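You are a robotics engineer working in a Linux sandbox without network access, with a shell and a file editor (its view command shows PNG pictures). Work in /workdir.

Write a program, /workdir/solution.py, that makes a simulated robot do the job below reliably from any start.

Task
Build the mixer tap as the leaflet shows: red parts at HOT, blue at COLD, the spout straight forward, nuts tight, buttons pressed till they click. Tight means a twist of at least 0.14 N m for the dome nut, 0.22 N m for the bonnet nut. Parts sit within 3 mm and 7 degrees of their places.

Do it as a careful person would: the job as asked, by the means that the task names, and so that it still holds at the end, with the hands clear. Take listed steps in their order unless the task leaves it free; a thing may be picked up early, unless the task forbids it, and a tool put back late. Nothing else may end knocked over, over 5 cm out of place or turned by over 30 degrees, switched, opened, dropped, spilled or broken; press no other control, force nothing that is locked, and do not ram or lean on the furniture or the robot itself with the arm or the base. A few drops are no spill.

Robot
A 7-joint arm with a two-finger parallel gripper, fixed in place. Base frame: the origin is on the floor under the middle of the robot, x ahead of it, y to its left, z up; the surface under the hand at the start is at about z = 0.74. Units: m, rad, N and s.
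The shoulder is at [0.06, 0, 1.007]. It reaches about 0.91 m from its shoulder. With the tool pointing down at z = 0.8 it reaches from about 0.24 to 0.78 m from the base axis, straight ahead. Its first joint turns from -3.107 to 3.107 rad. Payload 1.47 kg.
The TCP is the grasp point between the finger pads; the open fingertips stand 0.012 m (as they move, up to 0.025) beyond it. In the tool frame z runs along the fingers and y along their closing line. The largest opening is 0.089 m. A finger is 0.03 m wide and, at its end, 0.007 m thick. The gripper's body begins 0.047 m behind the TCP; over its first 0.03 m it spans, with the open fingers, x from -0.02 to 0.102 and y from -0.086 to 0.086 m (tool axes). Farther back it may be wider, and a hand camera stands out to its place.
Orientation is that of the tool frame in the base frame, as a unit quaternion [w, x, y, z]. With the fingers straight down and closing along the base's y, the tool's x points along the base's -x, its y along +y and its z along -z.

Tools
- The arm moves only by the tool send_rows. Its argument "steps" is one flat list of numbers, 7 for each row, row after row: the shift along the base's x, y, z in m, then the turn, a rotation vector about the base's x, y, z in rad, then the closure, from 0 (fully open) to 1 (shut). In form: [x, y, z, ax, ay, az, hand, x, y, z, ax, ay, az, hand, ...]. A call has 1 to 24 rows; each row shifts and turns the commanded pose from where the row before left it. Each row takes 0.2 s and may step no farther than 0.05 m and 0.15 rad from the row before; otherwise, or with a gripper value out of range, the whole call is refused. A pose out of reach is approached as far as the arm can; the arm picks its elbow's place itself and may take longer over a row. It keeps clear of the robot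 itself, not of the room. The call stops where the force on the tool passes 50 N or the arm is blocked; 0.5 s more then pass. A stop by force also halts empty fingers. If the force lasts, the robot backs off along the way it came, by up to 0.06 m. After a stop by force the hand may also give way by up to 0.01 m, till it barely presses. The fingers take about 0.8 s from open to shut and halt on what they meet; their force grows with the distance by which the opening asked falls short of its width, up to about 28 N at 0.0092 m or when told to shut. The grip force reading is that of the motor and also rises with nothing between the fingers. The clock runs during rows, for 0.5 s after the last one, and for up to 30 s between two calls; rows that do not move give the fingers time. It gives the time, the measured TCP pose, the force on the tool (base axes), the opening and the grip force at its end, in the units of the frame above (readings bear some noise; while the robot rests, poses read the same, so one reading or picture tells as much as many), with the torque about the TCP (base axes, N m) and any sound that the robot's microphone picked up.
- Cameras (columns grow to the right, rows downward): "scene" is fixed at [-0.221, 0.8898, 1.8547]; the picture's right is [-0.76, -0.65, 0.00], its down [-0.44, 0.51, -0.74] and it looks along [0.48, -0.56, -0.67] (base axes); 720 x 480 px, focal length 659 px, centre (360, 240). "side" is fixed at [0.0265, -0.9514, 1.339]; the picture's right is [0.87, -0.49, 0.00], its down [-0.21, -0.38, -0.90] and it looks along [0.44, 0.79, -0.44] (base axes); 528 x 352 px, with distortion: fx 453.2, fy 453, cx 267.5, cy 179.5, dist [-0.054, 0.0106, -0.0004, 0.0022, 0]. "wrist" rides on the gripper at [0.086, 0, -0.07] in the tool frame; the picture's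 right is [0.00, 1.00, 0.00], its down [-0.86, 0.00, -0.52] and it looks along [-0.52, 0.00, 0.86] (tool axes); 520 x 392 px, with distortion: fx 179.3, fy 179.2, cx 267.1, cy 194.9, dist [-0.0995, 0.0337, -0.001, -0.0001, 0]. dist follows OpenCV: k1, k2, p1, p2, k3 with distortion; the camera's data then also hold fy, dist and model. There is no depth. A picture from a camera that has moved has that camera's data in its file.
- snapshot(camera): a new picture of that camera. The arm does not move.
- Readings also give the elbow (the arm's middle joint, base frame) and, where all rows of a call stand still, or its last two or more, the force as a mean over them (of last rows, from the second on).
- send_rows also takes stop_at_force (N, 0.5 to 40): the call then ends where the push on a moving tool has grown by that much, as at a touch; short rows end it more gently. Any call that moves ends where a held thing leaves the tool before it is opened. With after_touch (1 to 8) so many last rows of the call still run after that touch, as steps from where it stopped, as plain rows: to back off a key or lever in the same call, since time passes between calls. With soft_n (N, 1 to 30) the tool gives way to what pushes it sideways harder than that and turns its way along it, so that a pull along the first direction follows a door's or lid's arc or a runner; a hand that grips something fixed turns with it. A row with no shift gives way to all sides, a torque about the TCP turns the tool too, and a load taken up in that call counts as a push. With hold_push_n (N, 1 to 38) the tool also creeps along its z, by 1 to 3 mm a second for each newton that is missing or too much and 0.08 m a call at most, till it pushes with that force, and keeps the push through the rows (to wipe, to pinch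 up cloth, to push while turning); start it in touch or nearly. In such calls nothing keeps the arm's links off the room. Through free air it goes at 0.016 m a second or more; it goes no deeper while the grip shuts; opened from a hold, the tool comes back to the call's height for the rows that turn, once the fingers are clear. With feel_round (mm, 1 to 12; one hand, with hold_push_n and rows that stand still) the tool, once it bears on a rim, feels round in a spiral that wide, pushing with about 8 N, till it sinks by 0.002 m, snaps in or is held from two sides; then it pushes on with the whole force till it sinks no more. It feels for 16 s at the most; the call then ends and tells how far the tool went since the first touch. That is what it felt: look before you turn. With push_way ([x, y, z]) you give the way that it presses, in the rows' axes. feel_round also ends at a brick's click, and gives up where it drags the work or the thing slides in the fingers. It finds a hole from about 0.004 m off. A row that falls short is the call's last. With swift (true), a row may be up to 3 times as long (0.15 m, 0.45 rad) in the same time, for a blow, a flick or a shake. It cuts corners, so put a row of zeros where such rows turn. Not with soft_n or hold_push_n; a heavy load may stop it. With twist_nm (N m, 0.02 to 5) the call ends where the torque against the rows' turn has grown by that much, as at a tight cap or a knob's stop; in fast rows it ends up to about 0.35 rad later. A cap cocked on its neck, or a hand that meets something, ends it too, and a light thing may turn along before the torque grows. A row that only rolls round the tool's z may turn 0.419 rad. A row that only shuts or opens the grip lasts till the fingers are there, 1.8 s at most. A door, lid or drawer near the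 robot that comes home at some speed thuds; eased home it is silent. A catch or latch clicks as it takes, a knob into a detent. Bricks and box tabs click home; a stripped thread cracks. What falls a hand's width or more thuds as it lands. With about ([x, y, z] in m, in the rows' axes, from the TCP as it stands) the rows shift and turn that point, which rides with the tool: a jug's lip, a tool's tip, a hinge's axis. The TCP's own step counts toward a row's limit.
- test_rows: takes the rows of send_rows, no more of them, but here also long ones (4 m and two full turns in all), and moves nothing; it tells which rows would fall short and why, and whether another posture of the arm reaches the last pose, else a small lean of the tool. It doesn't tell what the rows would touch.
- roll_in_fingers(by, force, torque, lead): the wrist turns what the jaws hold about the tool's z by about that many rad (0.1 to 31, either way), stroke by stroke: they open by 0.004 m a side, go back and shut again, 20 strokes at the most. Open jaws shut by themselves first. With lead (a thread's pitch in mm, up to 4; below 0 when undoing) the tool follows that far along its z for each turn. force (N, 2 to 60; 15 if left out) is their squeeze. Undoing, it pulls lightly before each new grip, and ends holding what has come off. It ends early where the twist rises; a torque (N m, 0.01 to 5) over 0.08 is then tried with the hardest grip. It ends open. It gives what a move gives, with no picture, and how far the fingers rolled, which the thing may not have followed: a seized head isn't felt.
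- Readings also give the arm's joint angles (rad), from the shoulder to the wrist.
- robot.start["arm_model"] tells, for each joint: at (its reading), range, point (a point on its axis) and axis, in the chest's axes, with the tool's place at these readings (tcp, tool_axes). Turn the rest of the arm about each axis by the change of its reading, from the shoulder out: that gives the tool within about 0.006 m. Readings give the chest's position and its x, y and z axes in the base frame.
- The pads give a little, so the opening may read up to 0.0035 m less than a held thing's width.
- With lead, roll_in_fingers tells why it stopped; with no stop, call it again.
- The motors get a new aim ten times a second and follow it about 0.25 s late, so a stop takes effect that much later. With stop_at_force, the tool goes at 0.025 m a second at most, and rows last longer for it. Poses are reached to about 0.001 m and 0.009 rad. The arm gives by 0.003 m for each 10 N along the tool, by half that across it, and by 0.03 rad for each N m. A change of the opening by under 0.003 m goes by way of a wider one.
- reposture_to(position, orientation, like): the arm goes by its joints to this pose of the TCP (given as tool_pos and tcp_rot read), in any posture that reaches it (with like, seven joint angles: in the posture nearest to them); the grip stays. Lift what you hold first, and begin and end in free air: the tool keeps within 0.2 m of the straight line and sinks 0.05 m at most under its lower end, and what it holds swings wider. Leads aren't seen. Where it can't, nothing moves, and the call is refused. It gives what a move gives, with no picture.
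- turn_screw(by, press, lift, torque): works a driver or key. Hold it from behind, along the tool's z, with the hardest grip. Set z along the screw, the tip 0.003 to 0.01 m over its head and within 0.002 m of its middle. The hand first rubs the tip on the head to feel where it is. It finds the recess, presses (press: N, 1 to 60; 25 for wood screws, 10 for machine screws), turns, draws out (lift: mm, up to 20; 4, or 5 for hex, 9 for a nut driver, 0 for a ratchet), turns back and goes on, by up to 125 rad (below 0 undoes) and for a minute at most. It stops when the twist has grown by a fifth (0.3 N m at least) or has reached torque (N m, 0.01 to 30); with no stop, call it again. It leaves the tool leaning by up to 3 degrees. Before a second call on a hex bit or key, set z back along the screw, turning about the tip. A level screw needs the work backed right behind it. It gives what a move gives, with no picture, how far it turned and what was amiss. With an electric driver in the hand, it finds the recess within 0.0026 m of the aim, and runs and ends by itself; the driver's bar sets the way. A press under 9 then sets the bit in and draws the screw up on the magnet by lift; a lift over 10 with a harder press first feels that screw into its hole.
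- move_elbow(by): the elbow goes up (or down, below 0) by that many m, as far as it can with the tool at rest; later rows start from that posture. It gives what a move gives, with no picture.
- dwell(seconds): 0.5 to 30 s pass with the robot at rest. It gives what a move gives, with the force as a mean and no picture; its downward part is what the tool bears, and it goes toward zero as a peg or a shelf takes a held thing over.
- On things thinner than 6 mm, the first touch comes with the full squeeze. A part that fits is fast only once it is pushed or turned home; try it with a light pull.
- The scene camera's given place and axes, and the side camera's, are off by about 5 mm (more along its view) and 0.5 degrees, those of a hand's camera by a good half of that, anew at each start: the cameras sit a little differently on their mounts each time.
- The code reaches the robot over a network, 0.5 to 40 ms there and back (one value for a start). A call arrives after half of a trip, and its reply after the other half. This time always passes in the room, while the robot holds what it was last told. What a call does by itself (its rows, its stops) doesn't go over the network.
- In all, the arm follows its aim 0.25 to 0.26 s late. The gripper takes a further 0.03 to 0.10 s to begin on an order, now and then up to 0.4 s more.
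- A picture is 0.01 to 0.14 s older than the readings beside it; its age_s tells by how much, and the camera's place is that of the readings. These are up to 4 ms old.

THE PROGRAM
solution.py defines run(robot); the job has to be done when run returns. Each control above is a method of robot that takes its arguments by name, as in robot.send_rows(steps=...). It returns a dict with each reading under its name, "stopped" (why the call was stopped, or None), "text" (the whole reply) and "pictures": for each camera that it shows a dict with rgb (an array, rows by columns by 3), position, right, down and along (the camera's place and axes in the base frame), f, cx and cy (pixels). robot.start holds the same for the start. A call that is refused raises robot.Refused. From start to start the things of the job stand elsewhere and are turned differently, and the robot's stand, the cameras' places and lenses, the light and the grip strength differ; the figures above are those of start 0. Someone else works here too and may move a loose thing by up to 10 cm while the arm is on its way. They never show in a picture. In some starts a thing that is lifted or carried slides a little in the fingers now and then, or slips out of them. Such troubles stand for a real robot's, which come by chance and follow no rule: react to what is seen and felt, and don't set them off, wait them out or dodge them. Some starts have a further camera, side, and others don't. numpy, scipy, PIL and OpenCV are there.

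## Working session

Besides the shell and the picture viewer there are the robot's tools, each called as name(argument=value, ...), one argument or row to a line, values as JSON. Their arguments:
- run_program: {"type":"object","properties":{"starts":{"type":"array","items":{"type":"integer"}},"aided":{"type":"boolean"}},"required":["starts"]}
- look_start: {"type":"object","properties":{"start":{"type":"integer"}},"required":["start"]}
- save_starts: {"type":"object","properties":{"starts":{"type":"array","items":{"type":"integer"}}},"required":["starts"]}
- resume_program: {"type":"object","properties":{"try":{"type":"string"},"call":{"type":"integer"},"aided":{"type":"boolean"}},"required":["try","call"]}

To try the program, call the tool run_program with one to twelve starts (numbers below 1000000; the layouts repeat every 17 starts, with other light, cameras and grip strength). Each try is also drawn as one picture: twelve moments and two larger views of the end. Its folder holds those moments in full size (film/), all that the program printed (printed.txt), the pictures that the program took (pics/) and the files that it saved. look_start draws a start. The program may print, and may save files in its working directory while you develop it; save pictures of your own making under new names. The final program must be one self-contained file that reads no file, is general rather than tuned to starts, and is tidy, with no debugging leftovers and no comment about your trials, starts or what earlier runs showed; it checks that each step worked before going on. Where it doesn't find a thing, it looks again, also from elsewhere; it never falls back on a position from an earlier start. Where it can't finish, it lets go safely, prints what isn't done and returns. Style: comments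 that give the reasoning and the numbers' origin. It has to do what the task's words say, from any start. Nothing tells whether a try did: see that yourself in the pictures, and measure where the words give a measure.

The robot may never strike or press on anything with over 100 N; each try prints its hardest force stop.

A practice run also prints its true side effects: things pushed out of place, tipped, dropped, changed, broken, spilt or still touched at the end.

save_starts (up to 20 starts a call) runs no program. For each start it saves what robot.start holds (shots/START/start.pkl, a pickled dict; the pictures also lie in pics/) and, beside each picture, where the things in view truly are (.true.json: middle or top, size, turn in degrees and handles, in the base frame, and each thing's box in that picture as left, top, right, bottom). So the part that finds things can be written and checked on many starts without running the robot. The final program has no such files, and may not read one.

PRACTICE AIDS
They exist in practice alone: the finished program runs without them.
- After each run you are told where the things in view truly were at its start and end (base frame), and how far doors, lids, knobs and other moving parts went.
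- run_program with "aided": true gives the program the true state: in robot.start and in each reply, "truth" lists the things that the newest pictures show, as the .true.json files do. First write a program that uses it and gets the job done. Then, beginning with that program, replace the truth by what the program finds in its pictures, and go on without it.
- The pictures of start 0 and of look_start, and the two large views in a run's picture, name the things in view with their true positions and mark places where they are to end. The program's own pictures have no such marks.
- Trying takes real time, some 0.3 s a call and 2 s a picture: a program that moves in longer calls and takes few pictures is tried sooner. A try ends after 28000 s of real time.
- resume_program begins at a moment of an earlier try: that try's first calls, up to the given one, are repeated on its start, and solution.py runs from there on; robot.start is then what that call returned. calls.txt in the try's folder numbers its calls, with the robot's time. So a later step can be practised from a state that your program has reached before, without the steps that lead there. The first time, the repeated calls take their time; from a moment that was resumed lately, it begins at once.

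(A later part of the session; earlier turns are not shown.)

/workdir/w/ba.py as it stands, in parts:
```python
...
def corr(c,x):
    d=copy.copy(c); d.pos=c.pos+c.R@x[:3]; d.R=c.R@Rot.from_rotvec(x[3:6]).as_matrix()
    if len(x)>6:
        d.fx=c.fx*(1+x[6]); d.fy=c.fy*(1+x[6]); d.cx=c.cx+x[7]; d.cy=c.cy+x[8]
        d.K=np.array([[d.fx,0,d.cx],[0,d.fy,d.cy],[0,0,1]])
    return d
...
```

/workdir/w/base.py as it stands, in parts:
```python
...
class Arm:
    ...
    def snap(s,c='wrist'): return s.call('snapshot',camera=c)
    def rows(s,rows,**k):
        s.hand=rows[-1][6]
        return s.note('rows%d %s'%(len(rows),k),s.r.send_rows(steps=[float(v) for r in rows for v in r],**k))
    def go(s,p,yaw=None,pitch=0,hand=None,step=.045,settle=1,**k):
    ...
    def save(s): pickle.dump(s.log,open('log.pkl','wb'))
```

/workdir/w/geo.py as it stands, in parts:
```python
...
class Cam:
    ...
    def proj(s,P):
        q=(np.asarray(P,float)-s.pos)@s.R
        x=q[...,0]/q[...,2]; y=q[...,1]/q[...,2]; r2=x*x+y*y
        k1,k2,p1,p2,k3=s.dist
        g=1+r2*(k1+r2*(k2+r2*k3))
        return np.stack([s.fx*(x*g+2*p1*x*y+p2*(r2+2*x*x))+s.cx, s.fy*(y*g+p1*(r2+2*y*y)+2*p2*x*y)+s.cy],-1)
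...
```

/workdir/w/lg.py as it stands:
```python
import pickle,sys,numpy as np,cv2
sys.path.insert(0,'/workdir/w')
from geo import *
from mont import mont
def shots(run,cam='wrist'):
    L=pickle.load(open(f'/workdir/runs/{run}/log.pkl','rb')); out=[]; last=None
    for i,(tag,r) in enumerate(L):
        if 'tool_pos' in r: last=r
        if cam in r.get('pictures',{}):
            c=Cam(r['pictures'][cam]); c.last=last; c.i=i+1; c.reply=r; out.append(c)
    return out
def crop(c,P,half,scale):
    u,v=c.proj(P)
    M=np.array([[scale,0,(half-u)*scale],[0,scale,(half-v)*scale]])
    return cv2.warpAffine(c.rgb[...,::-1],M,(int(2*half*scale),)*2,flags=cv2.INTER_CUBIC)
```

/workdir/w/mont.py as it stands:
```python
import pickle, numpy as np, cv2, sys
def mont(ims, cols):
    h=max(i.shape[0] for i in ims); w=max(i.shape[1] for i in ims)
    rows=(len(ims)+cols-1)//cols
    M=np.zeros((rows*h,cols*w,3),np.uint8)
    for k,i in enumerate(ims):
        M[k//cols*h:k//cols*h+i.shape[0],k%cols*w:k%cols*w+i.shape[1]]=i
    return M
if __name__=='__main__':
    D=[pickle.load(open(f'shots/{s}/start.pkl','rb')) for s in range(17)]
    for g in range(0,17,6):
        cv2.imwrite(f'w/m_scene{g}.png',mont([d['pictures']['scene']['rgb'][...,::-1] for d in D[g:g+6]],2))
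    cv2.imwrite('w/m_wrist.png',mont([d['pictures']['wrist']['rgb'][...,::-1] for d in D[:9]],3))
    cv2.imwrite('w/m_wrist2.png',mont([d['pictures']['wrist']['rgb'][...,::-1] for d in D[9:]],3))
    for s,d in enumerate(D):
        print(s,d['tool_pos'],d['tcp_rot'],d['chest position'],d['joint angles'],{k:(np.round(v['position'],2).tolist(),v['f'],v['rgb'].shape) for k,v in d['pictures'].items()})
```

View /workdir/w/t.png

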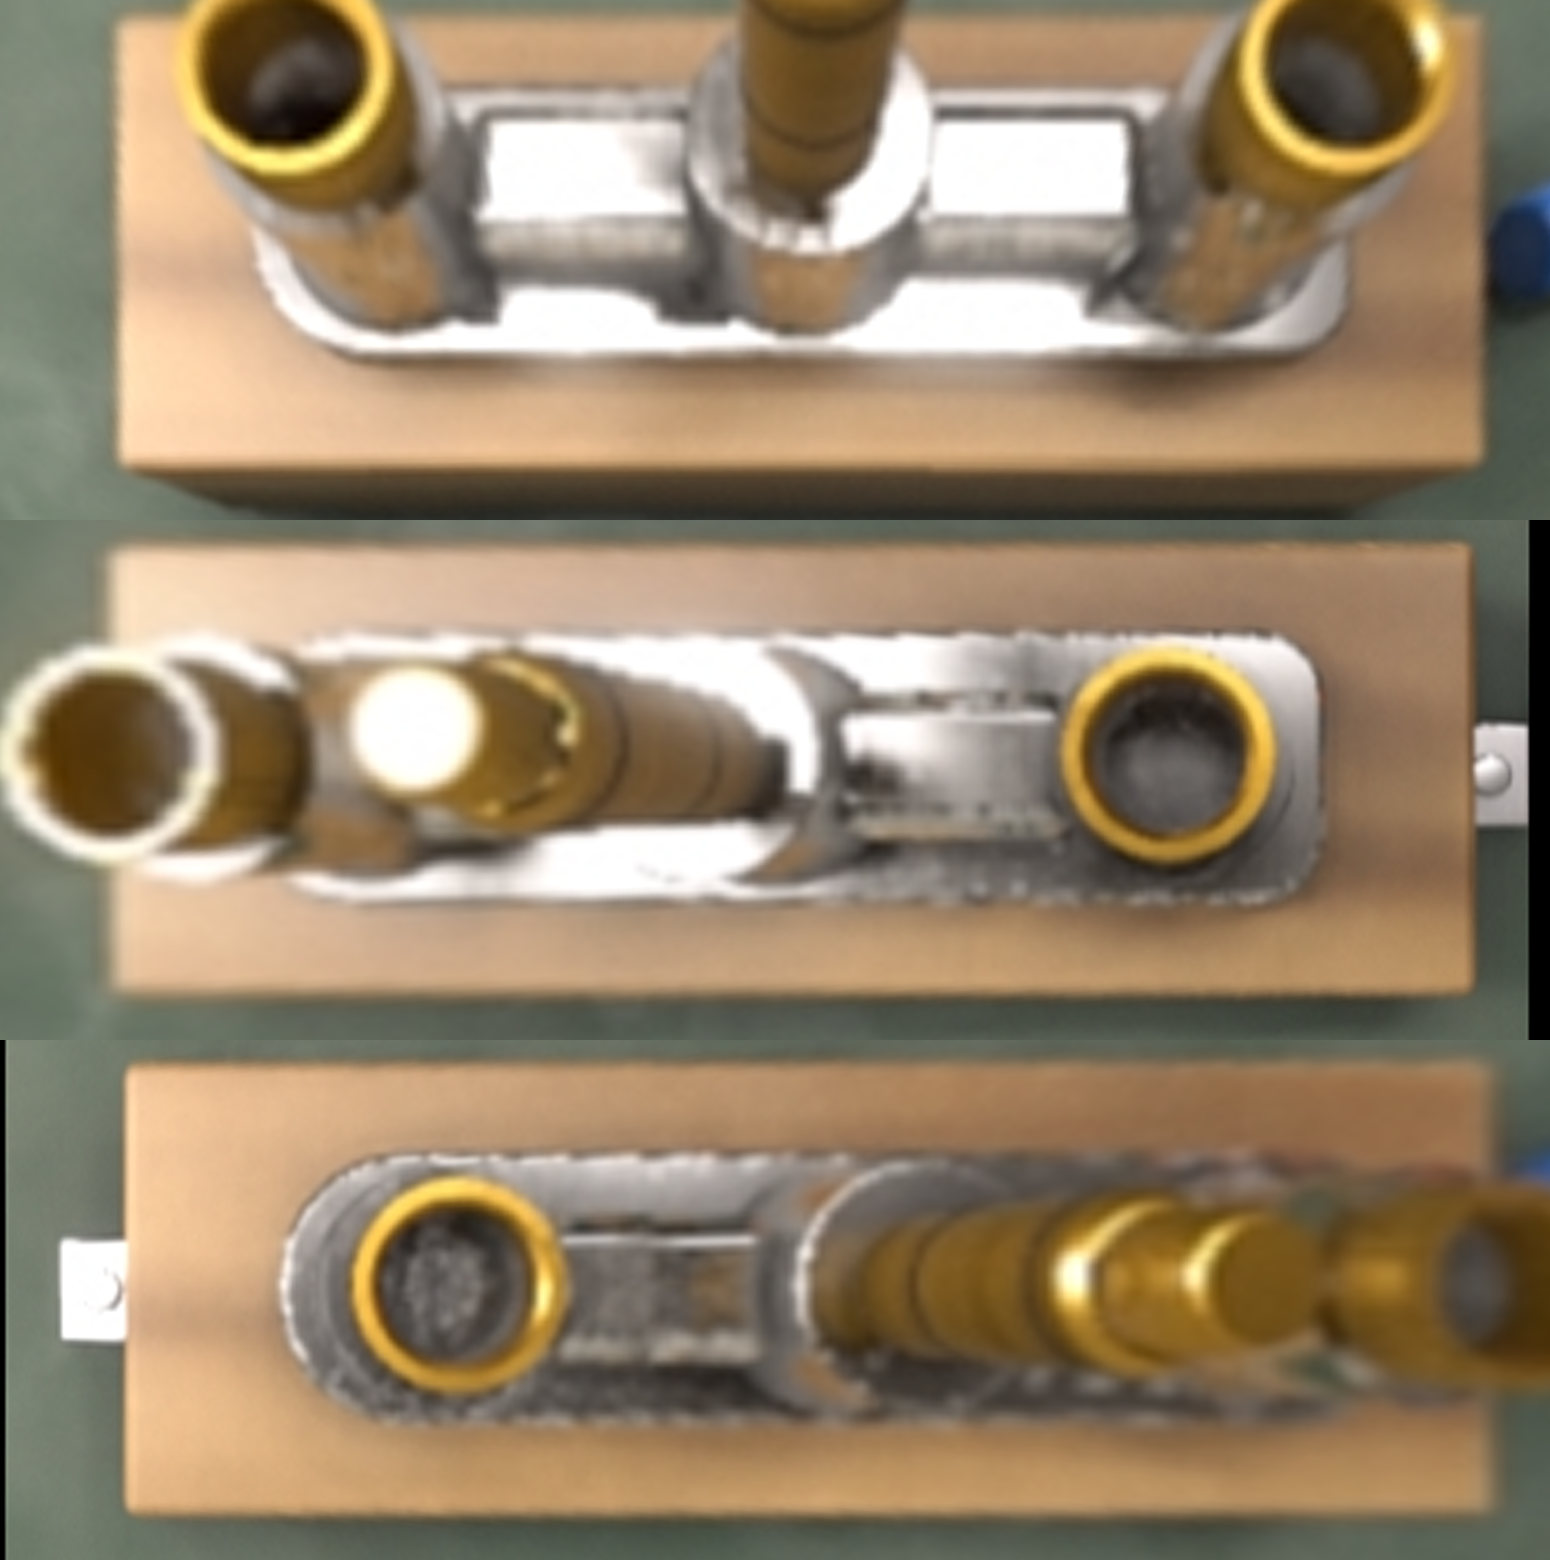

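View /workdir/w/t2.png

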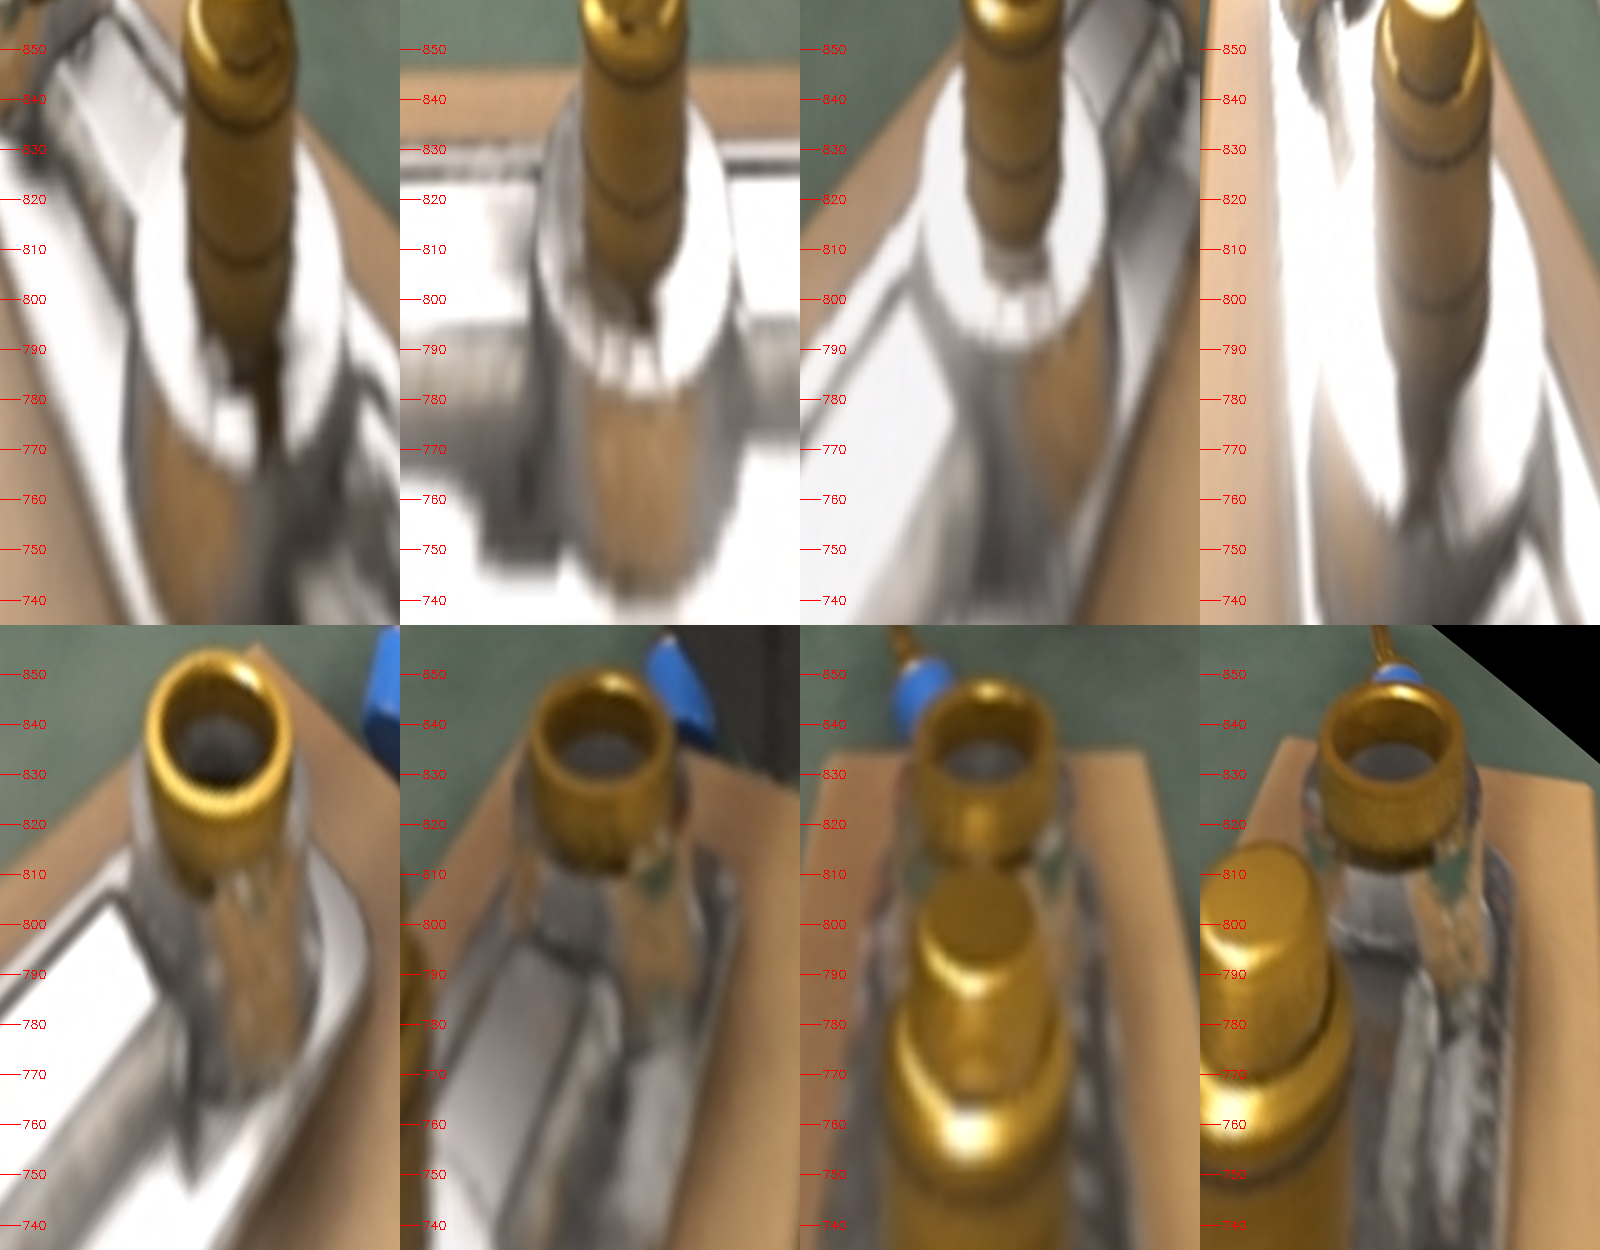

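```bash
cd /workdir/w; cat > ef.py <<'E'
from ba import *
np.set_printoptions(suppress=True,linewidth=200,precision=4)
def circle(c,r,n=48):
    a=np.arange(n)*2*np.pi/n; u=np.stack([np.cos(a),np.sin(a),0*a],1)
    return np.array(c)+r*u, np.stack([-u[:,1],u[:,0],0*a],1)
def line(a,b,n):
    a=np.array(a);b=np.array(b); t=np.linspace(.04,.96,n)[:,None]
    return a+(b-a)*t, np.tile((b-a)/np.linalg.norm(b-a),(n,1))
def cat(L): return np.vstack([l[0] for l in L]),np.vstack([l[1] for l in L])
def edges(c,P,T,reach):
    uv=c.proj(P); t=c.proj(P+1e-4*T)-uv; t/=np.linalg.norm(t,axis=1)[:,None]; n=np.stack([t[:,1],-t[:,0]],1)
    s=np.arange(-reach-1,reach+1.01,.25)
    q=(uv[:,None]+s[None,:,None]*n[:,None]).astype(np.float32)
    im=c.rgb.astype(np.float32)
    pr=cv2.remap(im,q[...,0],q[...,1],cv2.INTER_CUBIC)
    g=np.linalg.norm(pr[:,4:]-pr[:,:-4],axis=2); s=s[2:-2]
    pk=(g[:,1:-1]>=g[:,2:])&(g[:,1:-1]>g[:,:-2])
    sc=g[:,1:-1]*pk*np.exp(-.5*(s[1:-1]/reach)**2)
    k=sc.argmax(1)+1; i=np.arange(len(k))
    d=.5*(g[i,k-1]-g[i,k+1])/(g[i,k-1]-2*g[i,k]+g[i,k+1]-1e-6)
    ok=(sc.max(1)>6)&(uv[:,0]>5)&(uv[:,0]<514)&(uv[:,1]>5)&((uv[:,1]<222)|((abs(uv[:,0]-267)<55)&(uv[:,1]<310)))&((P-c.pos)@c.R[:,2]>.02)
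    return uv+n*(s[k]+.25*np.clip(d,-1,1))[:,None],n,ok
def fit(S,model,x,reaches=(4,3,2,1.5)):
    x=np.array(x,float)
    for re in reaches:
        E=[edges(c,*model(x,c),re) for c in S]
        def res(x): return np.concatenate([(((c.proj(model(x,c)[0])-e[0])*e[1]).sum(1))[e[2]] for c,e in zip(S,E)])
        r=least_squares(res,x,loss='cauchy',f_scale=re/6,x_scale='jac'); x=r.x
    return x,np.median(abs(r.fun)),len(r.fun)
def show(c,P,half=50,scale=4,at=None):
    at=P.mean(0) if at is None else at
    im=crop(c,at,half,scale); uv=(c.proj(P)-c.proj(at)+half)*scale
    for u,v in uv: 
        if abs(u)<1e4 and abs(v)<1e4: cv2.circle(im,(int(u*16),int(v*16)),14,(255,0,255),-1,cv2.LINE_AA,4)
    return im
E
cat > m2.py <<'E'
from ef import *
S=[corr(c,np.load('cal0.npy')) for c in shots('004_start0')]
B=S[:19]
def base(x,c):
    R=Rot.from_euler('z',x[2]); o=np.array([x[0],x[1],x[3]])
    C=[o+R.apply([a*x[4],b*x[5],0]) for a,b in ((1,1),(-1,1),(-1,-1),(1,-1))]
    return cat([line(C[i],C[(i+1)%4],30) for i in range(4)])
print('base',*fit(B,base,[.504,.031,0,.778,.045,.135]))
for y in (.108,-.045):
    f=lambda x,c:cat([circle(x[:3],x[3]),circle(x[:3],x[4])])
    p=tri([(S[10],S[10].proj([.504,y,.838]))]*1+[(S[8],S[8].proj([.504,y,.838]))])
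    x,*o=fit(B,f,[.504,y,.838,.015,.0115],(5,4,3,2,1.5,1.5)); print('seat',x,o)
f=lambda x,c:circle(x[:3],x[3])
x,*o=fit(B,f,[.504,.031,.872,.007],(5,4,3,2,1.5,1.5)); print('post',x,o)
cv2.imwrite('t.png',mont([show(S[i],circle(x[:3],x[3])[0]) for i in (7,8,9,10,11,12,15,18)],4))
E
python3 m2.py
```

```text
base [0.4997 0.0298 0.002  0.7791 0.0442 0.1342] 0.17852297858273186 2095
seat [0.4998 0.1059 0.8326 0.0125 0.0125] [np.float64(0.2922444395681396), 1693]
seat [ 0.4997 -0.0462  0.8319  0.0122  0.0122] [np.float64(0.25279573455838955), 1664]
post [0.4995 0.0296 0.8715 0.0066] [np.float64(0.3078257450882186), 848]
```

View /workdir/w/t.png

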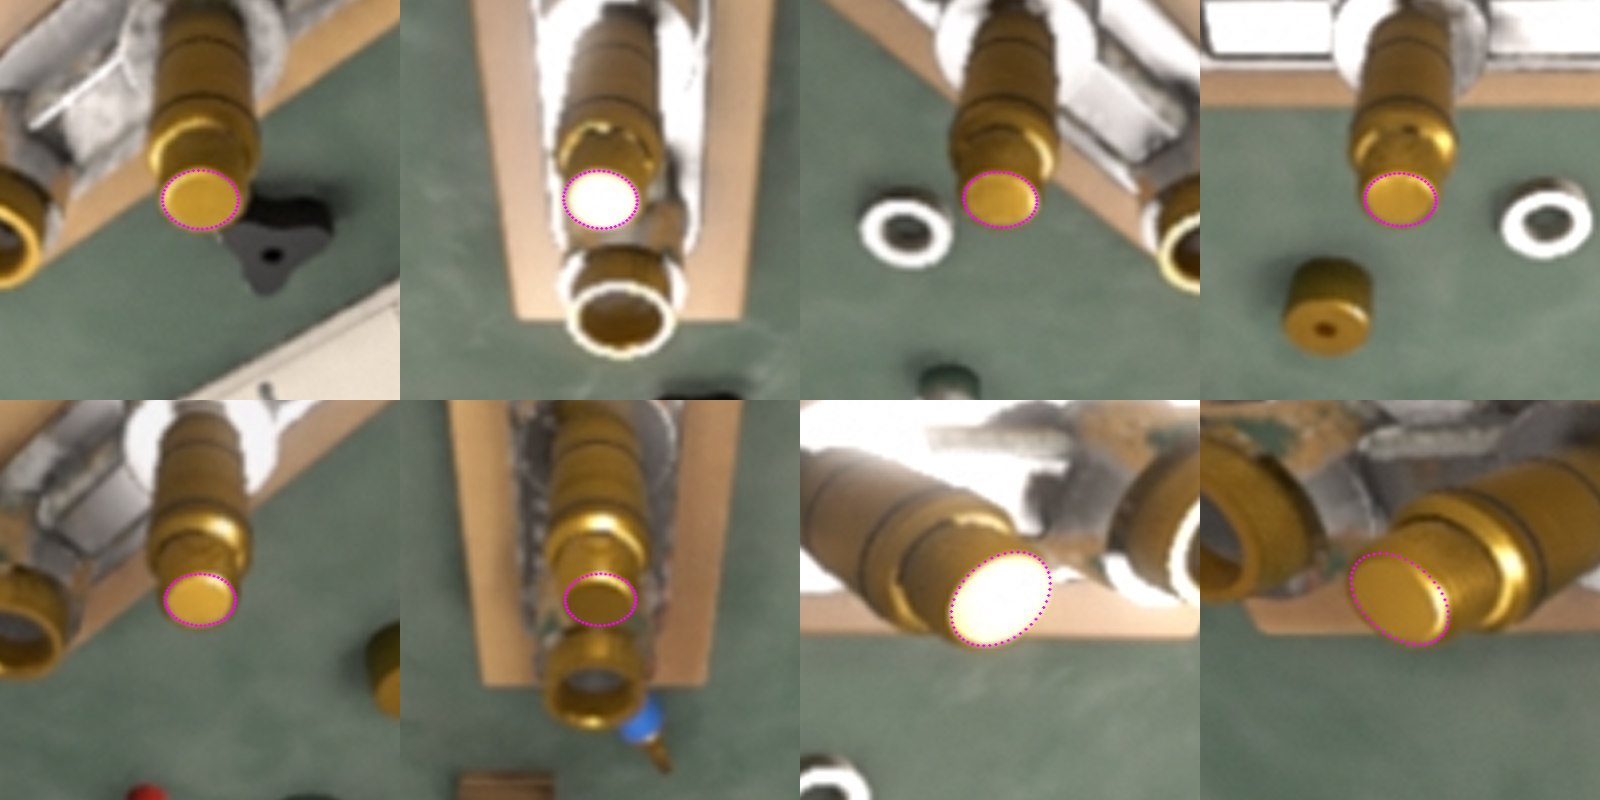

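```bash
cd /workdir; cat > w/e3.py <<'E'
def run(robot):
    A=Arm(robot)
    A.go([0.45,-0.15,0.95],np.pi)
    A.go([0.43,-0.12,0.79],np.pi)
    Z=[0]*6
    A.rows([Z+[0]]*2); A.rows([Z+[0]]*2)
    for d in (0.0005,0.0005,0.0005,-0.0005,-0.0005,-0.0005):
        A.rows([[d,d,0,0,0,0,0],Z+[0]])
    for h in (0,.2,.4,.6,.8,1.):
        A.rows([Z+[h]]*2)
        A.snap()
        A.rows([[0,0,-0.004,0,0,0,h]]*12,stop_at_force=3)
        A.rows([Z+[h]]*3)
        A.rows([[0,0,0.02,0,0,0,h],Z+[h]])
    A.go([0.4,-0.2,1.1],np.pi,hand=0)
    a=np.arctan2(.7865,.4377)
    for y,hs in ((a,(0,.3,.6,1)),(a+np.pi/2,(0,)),(a+np.pi,(0,))):
        A.go([0.19,-0.66,1.12],y)
        for h in hs:
            A.rows([Z+[h]]*2); A.snap('side')
    A.save()
E
cat w/base.py w/e3.py > solution.py
```

```text
(no output)
```

run_program(
  starts=[0],
)

```text
start 0: the program ran to its end; ended at 60 s after 56 calls; force stops 0; side effects: none; picture: runs/005_start0/film.png
truly, at the start (base frame, m): bearing ring middle [0.373, -0.023, 0.745], turned -122.0 degrees; swing spout middle [0.4, -0.312, 0.763], turned -59.0 degrees; valve cartridge middle [0.331, 0.245, 0.777], turned 58.0 degrees; bell cover middle [0.251, 0.197, 0.755], turned -134.0 degrees; three-wing handle middle [0.537, -0.215, 0.75], turned 34.0 degrees; valve cartridge middle [0.475, 0.228, 0.751], turned 22.0 degrees; bell cover middle [0.665, -0.454, 0.755], turned 13.0 degrees; three-wing handle middle [0.614, -0.031, 0.75], turned -46.0 degrees; dome nut middle [0.297, -0.111, 0.75], turned -69.0 degrees; bonnet nut middle [0.324, 0.074, 0.753], turned -176.0 degrees; index button middle [0.626, 0.301, 0.746], turned 144.0 degrees; bonnet nut middle [0.31, -0.201, 0.753], turned -142.0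 degrees; index button middle [0.675, 0.421, 0.746], turned 32.0 degrees
truly, at the end (base frame, m): bearing ring middle [0.373, -0.023, 0.745], turned -122.0 degrees; swing spout middle [0.4, -0.312, 0.763], turned -59.0 degrees; valve cartridge middle [0.331, 0.245, 0.777], turned 58.0 degrees; bell cover middle [0.251, 0.197, 0.755], turned -134.0 degrees; three-wing handle middle [0.537, -0.215, 0.75], turned 34.0 degrees; valve cartridge middle [0.475, 0.228, 0.751], turned 22.0 degrees; bell cover middle [0.665, -0.454, 0.755], turned 13.0 degrees; three-wing handle middle [0.614, -0.031, 0.75], turned -46.0 degrees; dome nut middle [0.297, -0.111, 0.75], turned -69.0 degrees; bonnet nut middle [0.324, 0.074, 0.753], turned -176.0 degrees; index button middle [0.626, 0.301, 0.746], turned 144.0 degrees; bonnet nut middle [0.31, -0.201, 0.753], turned -142.0 degrees; index button middle [0.675, 0.421, 0.746], turned 32.0 degrees
 0.0; joint angles: [-1.23, 0.801, -0.328, 0.436, 0.248, 1.923, 0.428]
44 snapshot{'camera': 'side'} | taken
45 rows2 {} | time: 53.0; tool_pos: [0.2157, -0.5973, 1.1162]; tcp_rot: [0.0, -0.621, 0.784, 0.001]; ft_force: [0.2, 0.5, 0.1]; mean force: [0.01, -0.07, -0.18]; moment: [0.0, -0.02, 0.02]; opening: 0.0622; grasp_force: 0.1; joint angles: [-1.23, 0.801, -0.328, 0.436, 0.248, 1.923, 0.428]
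46 snapshot{'camera': 'side'} | taken
47 rows2 {} | time: 54.3; tool_pos: [0.2157, -0.5973, 1.1162]; tcp_rot: [0.0, -0.621, 0.784, 0.001]; ft_force: [-0.8, 1.0, -0.4]; mean force: [-0.19, -0.22, 0.15]; moment: [-0.02, 0.01, 0.03]; opening: 0.0361; grasp_force: 0.0; joint angles: [-1.23, 0.801, -0.328, 0.436, 0.248, 1.923, 0.428]
48 snapshot{'camera': 'side'} | taken
49 rows2 {} | time: 55.6; tool_pos: [0.2157, -0.5973, 1.1162]; tcp_rot: [0.0, -0.621, 0.784, 0.001]; ft_force: [-1.1, 0.0, 0.4]; mean force: [0.04, 0.02, 0.03]; moment: [0.0, -0.03, -0.02]; opening: 0.0; grasp_force: 22.6; joint angles: [-1.23, 0.801, -0.328, 0.436, 0.248, 1.923, 0.428]
50 snapshot{'camera': 'side'} | taken
51 rows11 {} | time: 56.3; tool_pos: [0.2143, -0.5989, 1.1149]; tcp_rot: [0.0, -0.644, 0.765, 0.001]; ft_force: [-0.1, -0.8, -0.1]; moment: [0.01, -0.02, 0.01]; opening: 0.0; grasp_force: 22.7; joint angles: [-1.251, 0.824, -0.288, 0.396, 0.223, 1.937, 0.372]; out of reach, approached as far as the arm can: row 1 (row 1: the arm is stretched; short by 0.005 m and 0.07 rad)
52 rows2 {} | time: 58.0; tool_pos: [0.2145, -0.599, 1.1145]; tcp_rot: [0.0, -0.645, 0.764, 0.001]; ft_force: [0.5, 0.8, 0.1]; mean force: [0.13, -0.16, 0.05]; moment: [-0.01, 0.01, -0.02]; opening: 0.0883; grasp_force: 0.0; joint angles: [-1.251, 0.824, -0.288, 0.396, 0.225, 1.936, 0.37]
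53 snapshot{'camera': 'side'} | taken
54 rows22 {} | time: 58.7; tool_pos: [0.213, -0.5997, 1.1141]; tcp_rot: [0.0, -0.673, 0.74, 0.001]; ft_force: [0.5, 0.8, -0.3]; moment: [0.03, 0.02, 0.0]; opening: 0.0883; grasp_force: 0.0; joint angles: [-1.255, 0.822, -0.281, 0.398, 0.218, 1.936, 0.295]; out of reach, approached as far as the arm can: row 1 (row 1: the arm is stretched; short by 0.003 m and 0.052 rad)
55 rows2 {} | time: 59.6; tool_pos: [0.2132, -0.5997, 1.1143]; tcp_rot: [0.0, -0.672, 0.74, 0.001]; ft_force: [-0.2, 0.1, -0.4]; mean force: [0.32, 0.16, -0.05]; moment: [0.01, 0.0, -0.01]; opening: 0.0883; grasp_force: 0.1; joint angles: [-1.255, 0.822, -0.281, 0.398, 0.218, 1.934, 0.295]
56 snapshot{'camera': 'side'} | taken
```

```bash
cd /workdir; sed -E 's/joint angles: \[[^]]*\]//; s/moment: \[[^]]*\]; //' runs/005_start0/printed.txt | head -44 | cut -c1-330; cd w; python3 -c "
from lg import *
S=shots('005_start0'); D=shots('005_start0','side')
cv2.imwrite('t.png',mont([c.rgb[...,::-1] for c in S]+[c.rgb[...,::-1] for c in D[:4]],3))
"
```

```text
1 rows24 {} | time: 5.3; tool_pos: [0.4488, -0.1505, 0.9504]; tcp_rot: [0.0, 1.0, 0.002, -0.001]; ft_force: [0.9, -0.6, -0.4]; opening: 0.0885; grasp_force: 0.0; 
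2 rows5 {} | time: 6.8; tool_pos: [0.4302, -0.1202, 0.79]; tcp_rot: [0.0, 1.0, 0.001, -0.001]; ft_force: [-0.1, -0.1, 1.0]; opening: 0.0885; grasp_force: 0.0; 
3 rows2 {} | time: 7.7; tool_pos: [0.4302, -0.1203, 0.7901]; tcp_rot: [0.0, 1.0, 0.001, -0.001]; ft_force: [-0.6, 0.1, 0.7]; mean force: [-0.05, 0.06, -0.19]; opening: 0.0885; grasp_force: 0.0; 
4 rows2 {} | time: 8.6; tool_pos: [0.4302, -0.1203, 0.7901]; tcp_rot: [0.0, 1.0, 0.001, -0.001]; ft_force: [0.0, -0.9, -0.6]; mean force: [0.02, -0.28, 0.17]; opening: 0.0885; grasp_force: 0.0; 
5 rows2 {} | time: 9.5; tool_pos: [0.431, -0.1198, 0.7898]; tcp_rot: [0.0, 1.0, 0.001, -0.001]; ft_force: [-0.3, -0.2, 0.0]; opening: 0.0885; grasp_force: 0.0; 
6 rows2 {} | time: 10.4; tool_pos: [0.4318, -0.119, 0.7898]; tcp_rot: [0.0, 1.0, 0.001, -0.001]; ft_force: [-0.6, 0.2, 0.0]; opening: 0.0885; grasp_force: 0.1; 
7 rows2 {} | time: 11.4; tool_pos: [0.4318, -0.1191, 0.7898]; tcp_rot: [0.0, 1.0, 0.001, -0.001]; ft_force: [-0.3, 0.0, 0.9]; opening: 0.0885; grasp_force: 0.1; 
8 rows2 {} | time: 12.4; tool_pos: [0.4316, -0.1192, 0.7891]; tcp_rot: [0.0, 1.0, 0.001, -0.001]; ft_force: [-0.2, -0.3, -0.3]; opening: 0.0885; grasp_force: 0.0; 
9 rows2 {} | time: 13.3; tool_pos: [0.4307, -0.1196, 0.789]; tcp_rot: [0.0, 1.0, 0.001, -0.001]; ft_force: [0.3, 0.4, 0.0]; opening: 0.0885; grasp_force: 0.1; 
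10 rows2 {} | time: 14.2; tool_pos: [0.4301, -0.1205, 0.7888]; tcp_rot: [0.0, 1.0, 0.001, -0.001]; ft_force: [0.6, 0.3, -0.6]; opening: 0.0885; grasp_force: 0.1; 
11 rows2 {} | time: 15.1; tool_pos: [0.4301, -0.1204, 0.7888]; tcp_rot: [0.0, 1.0, 0.001, -0.001]; ft_force: [0.0, -0.2, 0.5]; mean force: [-0.19, -0.16, 0.11]; opening: 0.0885; grasp_force: 0.1; 
12 snapshot{'camera': 'wrist'} | taken
13 rows12 {'stop_at_force': 3} | time: 17.8; tool_pos: [0.4302, -0.1199, 0.7523]; tcp_rot: [0.0, 1.0, 0.001, -0.001]; ft_force: [0.3, -0.2, 0.3]; opening: 0.0885; grasp_force: 0.1; ; stopped in row 11: the force on the tool changed by as much as was asked; the commanded pose now lies on the row's line, as far along as the tool g
14 rows3 {} | time: 18.9; tool_pos: [0.4302, -0.1199, 0.7523]; tcp_rot: [0.0, 1.0, 0.001, -0.001]; ft_force: [0.2, -0.1, -0.2]; mean force: [-0.05, -0.02, 0.4]; opening: 0.0885; grasp_force: 0.0; 
15 rows2 {} | time: 19.8; tool_pos: [0.4303, -0.1184, 0.7715]; tcp_rot: [0.0, 1.0, 0.001, -0.001]; ft_force: [0.3, 0.5, -0.9]; opening: 0.0885; grasp_force: 0.0; 
16 rows2 {} | time: 21.1; tool_pos: [0.4294, -0.1192, 0.7715]; tcp_rot: [0.0, 1.0, 0.001, -0.001]; ft_force: [0.4, 0.0, -0.5]; mean force: [0.17, 0.21, -0.24]; opening: 0.0708; grasp_force: 0.1; 
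17 snapshot{'camera': 'wrist'} | taken
18 rows12 {'stop_at_force': 3} | time: 22.7; tool_pos: [0.4291, -0.1192, 0.7585]; tcp_rot: [0.0, 1.0, 0.001, -0.001]; ft_force: [-0.2, -0.8, 0.2]; opening: 0.0708; grasp_force: 0.1; ; stopped in row 5: the force on the tool changed by as much as was asked; the commanded pose now lies on the row's line, as far along as the tool g
19 rows3 {} | time: 23.8; tool_pos: [0.4291, -0.1192, 0.7585]; tcp_rot: [0.0, 1.0, 0.001, -0.001]; ft_force: [-0.8, -0.3, -0.1]; mean force: [-0.15, 0.12, 0.44]; opening: 0.0708; grasp_force: 0.4; 
20 rows2 {} | time: 24.7; tool_pos: [0.4298, -0.1201, 0.7793]; tcp_rot: [0.0, 1.0, 0.001, 0.0]; ft_force: [0.1, 0.2, -0.3]; opening: 0.0708; grasp_force: 0.0; 
21 rows2 {} | time: 25.8; tool_pos: [0.4298, -0.1201, 0.7793]; tcp_rot: [0.0, 1.0, 0.001, 0.0]; ft_force: [-0.7, 0.7, 0.0]; mean force: [0.0, -0.08, 0.2]; opening: 0.0525; grasp_force: 0.0; 
22 snapshot{'camera': 'wrist'} | taken
23 rows12 {'stop_at_force': 3} | time: 27.5; tool_pos: [0.4303, -0.1205, 0.7625]; tcp_rot: [0.0, 1.0, 0.001, 0.0]; ft_force: [-0.9, 1.3, 2.4]; opening: 0.0525; grasp_force: 0.0; ; stopped in row 6: the force on the tool changed by as much as was asked; the commanded pose now lies on the row's line, as far along as the tool got
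24 rows3 {} | time: 28.6; tool_pos: [0.4302, -0.1204, 0.7625]; tcp_rot: [0.0, 1.0, 0.001, 0.0]; ft_force: [0.4, 0.5, 0.8]; mean force: [0.1, -0.04, 0.26]; opening: 0.0525; grasp_force: 0.4; 
25 rows2 {} | time: 29.5; tool_pos: [0.4298, -0.1198, 0.7823]; tcp_rot: [0.0, 1.0, 0.001, 0.0]; ft_force: [0.4, 0.4, -0.3]; opening: 0.0525; grasp_force: 0.1; 
26 rows2 {} | time: 30.6; tool_pos: [0.4299, -0.1198, 0.7823]; tcp_rot: [0.0, 1.0, 0.001, 0.0]; ft_force: [0.1, -0.5, 0.5]; mean force: [-0.07, 0.1, -0.14]; opening: 0.0362; grasp_force: 0.0; 
27 snapshot{'camera': 'wrist'} | taken
28 rows12 {'stop_at_force': 3} | time: 32.5; tool_pos: [0.4309, -0.1208, 0.7645]; tcp_rot: [0.0, 1.0, 0.001, 0.0]; ft_force: [0.1, -0.4, 0.9]; opening: 0.0362; grasp_force: 0.1; ; stopped in row 7: the force on the tool changed by as much as was asked; the commanded pose now lies on the row's line, as far along as the tool got
29 rows3 {} | time: 33.7; tool_pos: [0.4308, -0.1208, 0.7645]; tcp_rot: [0.0, 1.0, 0.001, 0.0]; ft_force: [0.5, -0.2, 1.5]; mean force: [-0.22, -0.13, 0.65]; opening: 0.0362; grasp_force: 0.0; 
30 rows2 {} | time: 34.6; tool_pos: [0.43, -0.1203, 0.7849]; tcp_rot: [0.0, 1.0, 0.001, 0.0]; ft_force: [0.4, 0.0, -0.4]; opening: 0.0362; grasp_force: 0.1; 
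31 rows2 {} | time: 36.1; tool_pos: [0.43, -0.1203, 0.7849]; tcp_rot: [0.0, 1.0, 0.001, 0.0]; ft_force: [-0.9, -0.1, -0.5]; mean force: [-0.1, -0.15, -0.17]; opening: 0.0181; grasp_force: 0.0; 
32 snapshot{'camera': 'wrist'} | taken
33 rows12 {'stop_at_force': 3} | time: 37.9; tool_pos: [0.4301, -0.1207, 0.7653]; tcp_rot: [0.0, 1.0, 0.001, 0.0]; ft_force: [1.2, -1.1, -0.3]; opening: 0.0181; grasp_force: 0.0; ; stopped in row 6: the force on the tool changed by as much as was asked; the commanded pose now lies on the row's line, as far along as the tool got
34 rows3 {} | time: 39.0; tool_pos: [0.43, -0.1206, 0.7653]; tcp_rot: [0.0, 1.0, 0.001, 0.0]; ft_force: [-0.2, -0.4, 0.7]; mean force: [-0.17, -0.23, 0.08]; opening: 0.0181; grasp_force: 0.2; 
35 rows2 {} | time: 39.9; tool_pos: [0.4295, -0.1197, 0.7838]; tcp_rot: [0.0, 1.0, 0.001, 0.0]; ft_force: [0.1, 0.6, 0.0]; opening: 0.0181; grasp_force: 0.1; 
36 rows2 {} | time: 41.0; tool_pos: [0.4303, -0.1206, 0.7838]; tcp_rot: [0.0, 1.0, 0.001, 0.0]; ft_force: [-0.1, -0.3, -0.6]; mean force: [0.02, -0.2, -0.09]; opening: 0.0001; grasp_force: 22.8; 
37 snapshot{'camera': 'wrist'} | taken
38 rows12 {'stop_at_force': 3} | time: 42.9; tool_pos: [0.4304, -0.1209, 0.7643]; tcp_rot: [0.0, 1.0, 0.001, 0.0]; ft_force: [0.3, 0.2, 1.8]; opening: 0.0001; grasp_force: 22.9; ; stopped in row 7: the force on the tool changed by as much as was asked; the commanded pose now lies on the row's line, as far along as the tool got
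39 rows3 {} | time: 44.0; tool_pos: [0.4303, -0.1208, 0.7644]; tcp_rot: [0.0, 1.0, 0.001, 0.0]; ft_force: [0.1, 1.0, 0.1]; mean force: [0.25, -0.01, 0.18]; opening: 0.0001; grasp_force: 22.7; 
40 rows2 {} | time: 44.9; tool_pos: [0.4306, -0.1207, 0.7835]; tcp_rot: [0.0, 1.0, 0.001, 0.0]; ft_force: [-0.3, 0.2, -0.1]; opening: 0.0001; grasp_force: 22.4; 
41 rows9 {} | time: 47.2; tool_pos: [0.3999, -0.1996, 1.1]; tcp_rot: [-0.001, 1.0, 0.0, 0.003]; ft_force: [-0.1, -0.2, 0.0]; opening: 0.089; grasp_force: 0.1; 
42 rows16 {} | time: 50.7; tool_pos: [0.2158, -0.5976, 1.1158]; tcp_rot: [0.0, -0.62, 0.785, 0.003]; ft_force: [0.5, 0.1, 0.1]; opening: 0.089; grasp_force: 0.1; ; out of reach, approached as far as the arm can: row 14 (row 14: the arm is stretched; short by 0.034 m and 0.14 rad)
43 rows2 {} | time: 51.6; tool_pos: [0.2157, -0.5973, 1.1162]; tcp_rot: [0.0, -0.621, 0.784, 0.001]; ft_force: [0.7, -0.6, -0.5]; mean force: [-0.24, 0.11, 0.22]; opening: 0.089; grasp_force: 0.0; 
44 snapshot{'camera': 'side'} | taken
```

View /workdir/w/t.png

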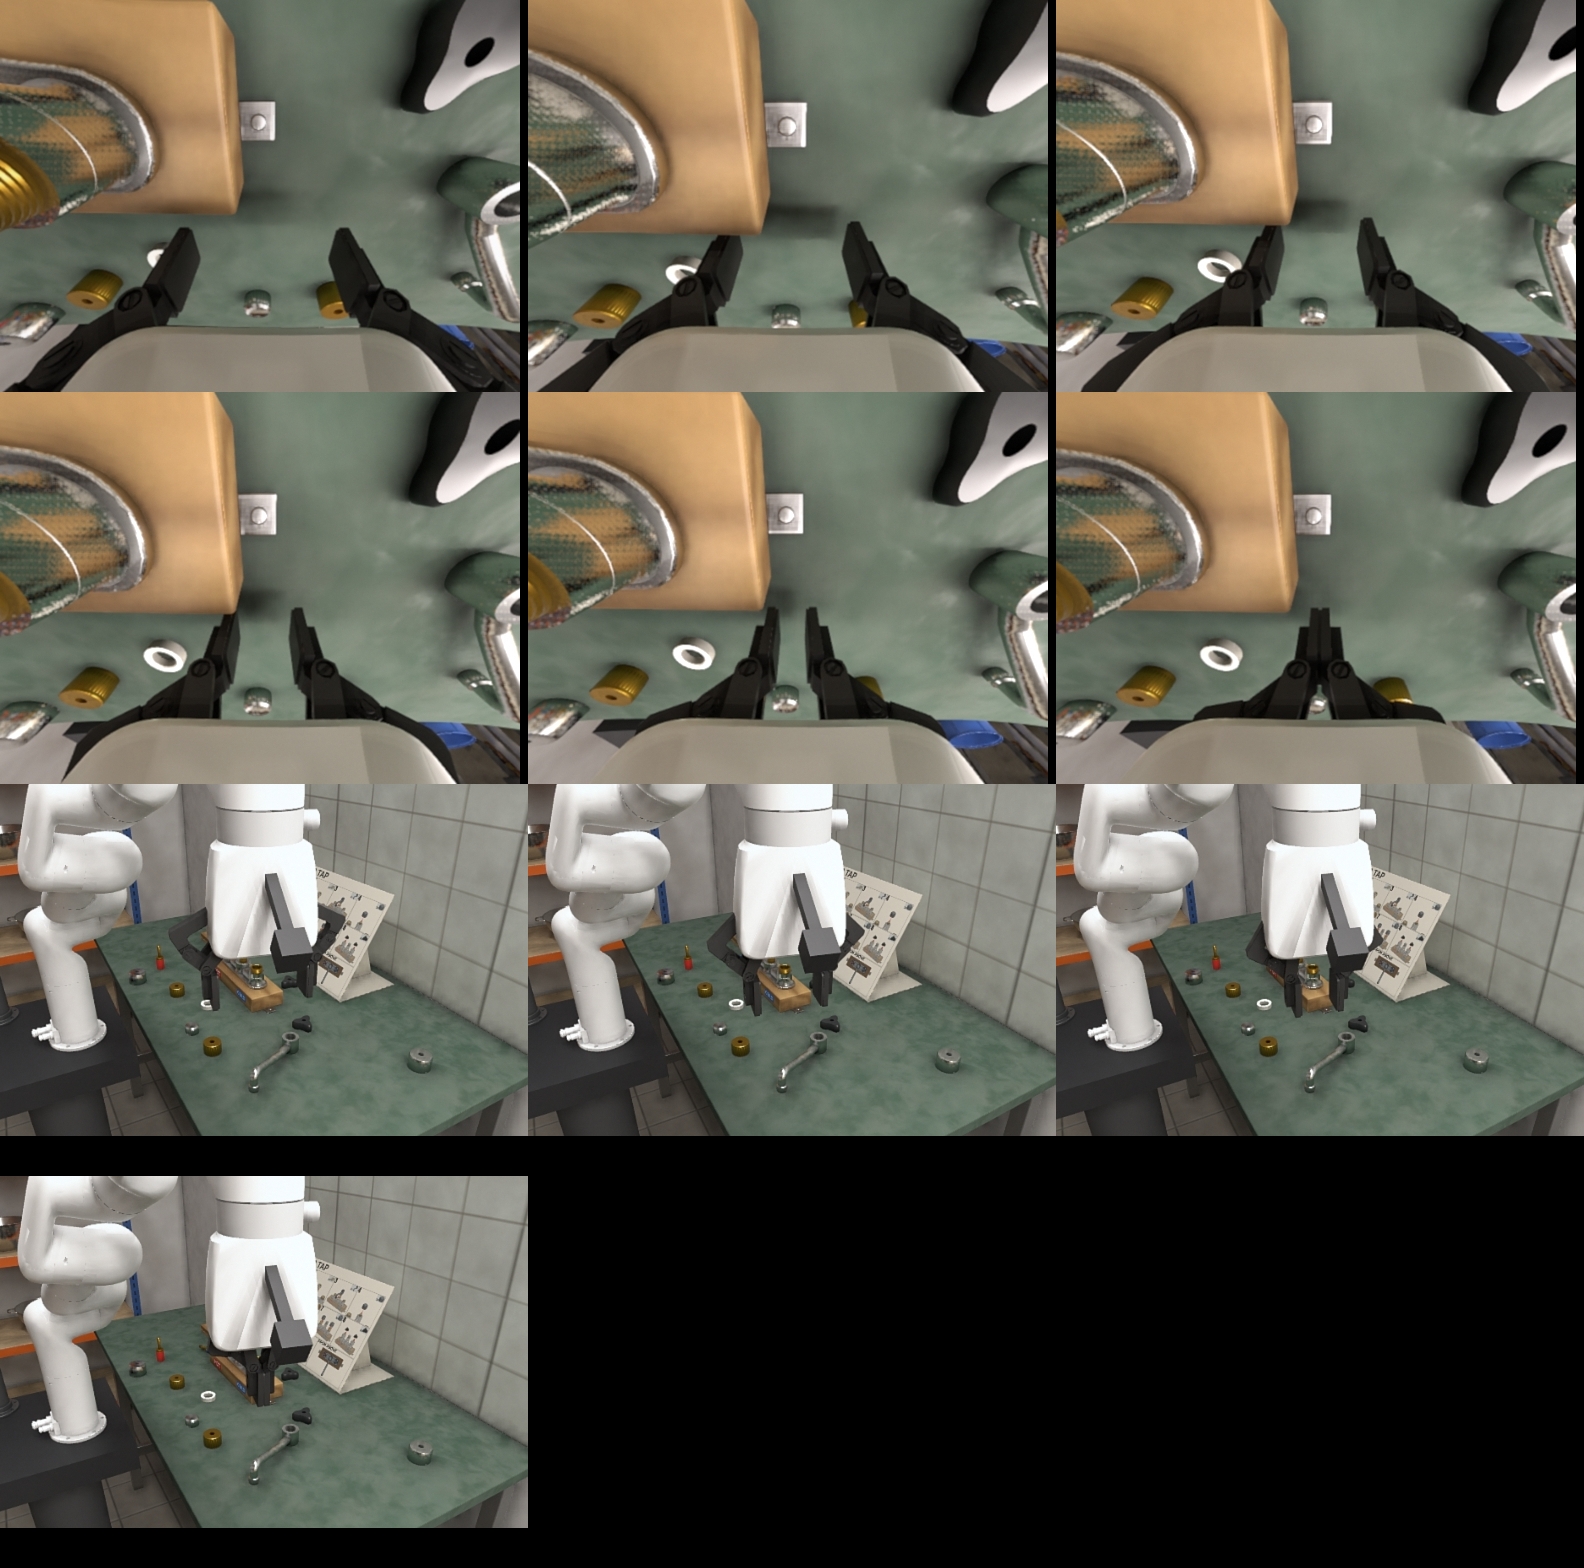

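save_starts(
  starts=[17,18,19,20,21,22,23,24,25,26,27,28,29,30,31,32,33,34,35,36],
)

```text
shots/17: start.pkl, pics/000_scene.true.json, pics/000_wrist.true.json, pics/000_side.true.json
shots/18: start.pkl, pics/000_scene.true.json, pics/000_wrist.true.json, pics/000_side.true.json
shots/19: start.pkl, pics/000_scene.true.json, pics/000_wrist.true.json, pics/000_side.true.json
shots/20: start.pkl, pics/000_scene.true.json, pics/000_wrist.true.json, pics/000_side.true.json
shots/21: start.pkl, pics/000_scene.true.json, pics/000_wrist.true.json, pics/000_side.true.json
shots/22: start.pkl, pics/000_scene.true.json, pics/000_wrist.true.json, pics/000_side.true.json
shots/23: start.pkl, pics/000_scene.true.json, pics/000_wrist.true.json, pics/000_side.true.json
shots/24: start.pkl, pics/000_scene.true.json, pics/000_wrist.true.json, pics/000_side.true.json
shots/25: start.pkl, pics/000_scene.true.json, pics/000_wrist.true.json, pics/000_side.true.json
shots/26: start.pkl, pics/000_scene.true.json, pics/000_wrist.true.json, pics/000_side.true.json
shots/27: start.pkl, pics/000_scene.true.json, pics/000_wrist.true.json, pics/000_side.true.json
shots/28: start.pkl, pics/000_scene.true.json, pics/000_wrist.true.json, pics/000_side.true.json
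shots/29: start.pkl, pics/000_scene.true.json, pics/000_wrist.true.json, pics/000_side.true.json
shots/30: start.pkl, pics/000_scene.true.json, pics/000_wrist.true.json, pics/000_side.true.json
shots/31: start.pkl, pics/000_scene.true.json, pics/000_wrist.true.json, pics/000_side.true.json
shots/32: start.pkl, pics/000_scene.true.json, pics/000_wrist.true.json, pics/000_side.true.json
shots/33: start.pkl, pics/000_scene.true.json, pics/000_wrist.true.json, pics/000_side.true.json
shots/34: start.pkl, pics/000_scene.true.json, pics/000_wrist.true.json, pics/000_side.true.json
shots/35: start.pkl, pics/000_scene.true.json, pics/000_wrist.true.json, pics/000_side.true.json
shots/36: start.pkl, pics/000_scene.true.json, pics/000_wrist.true.json, pics/000_side.true.json
```

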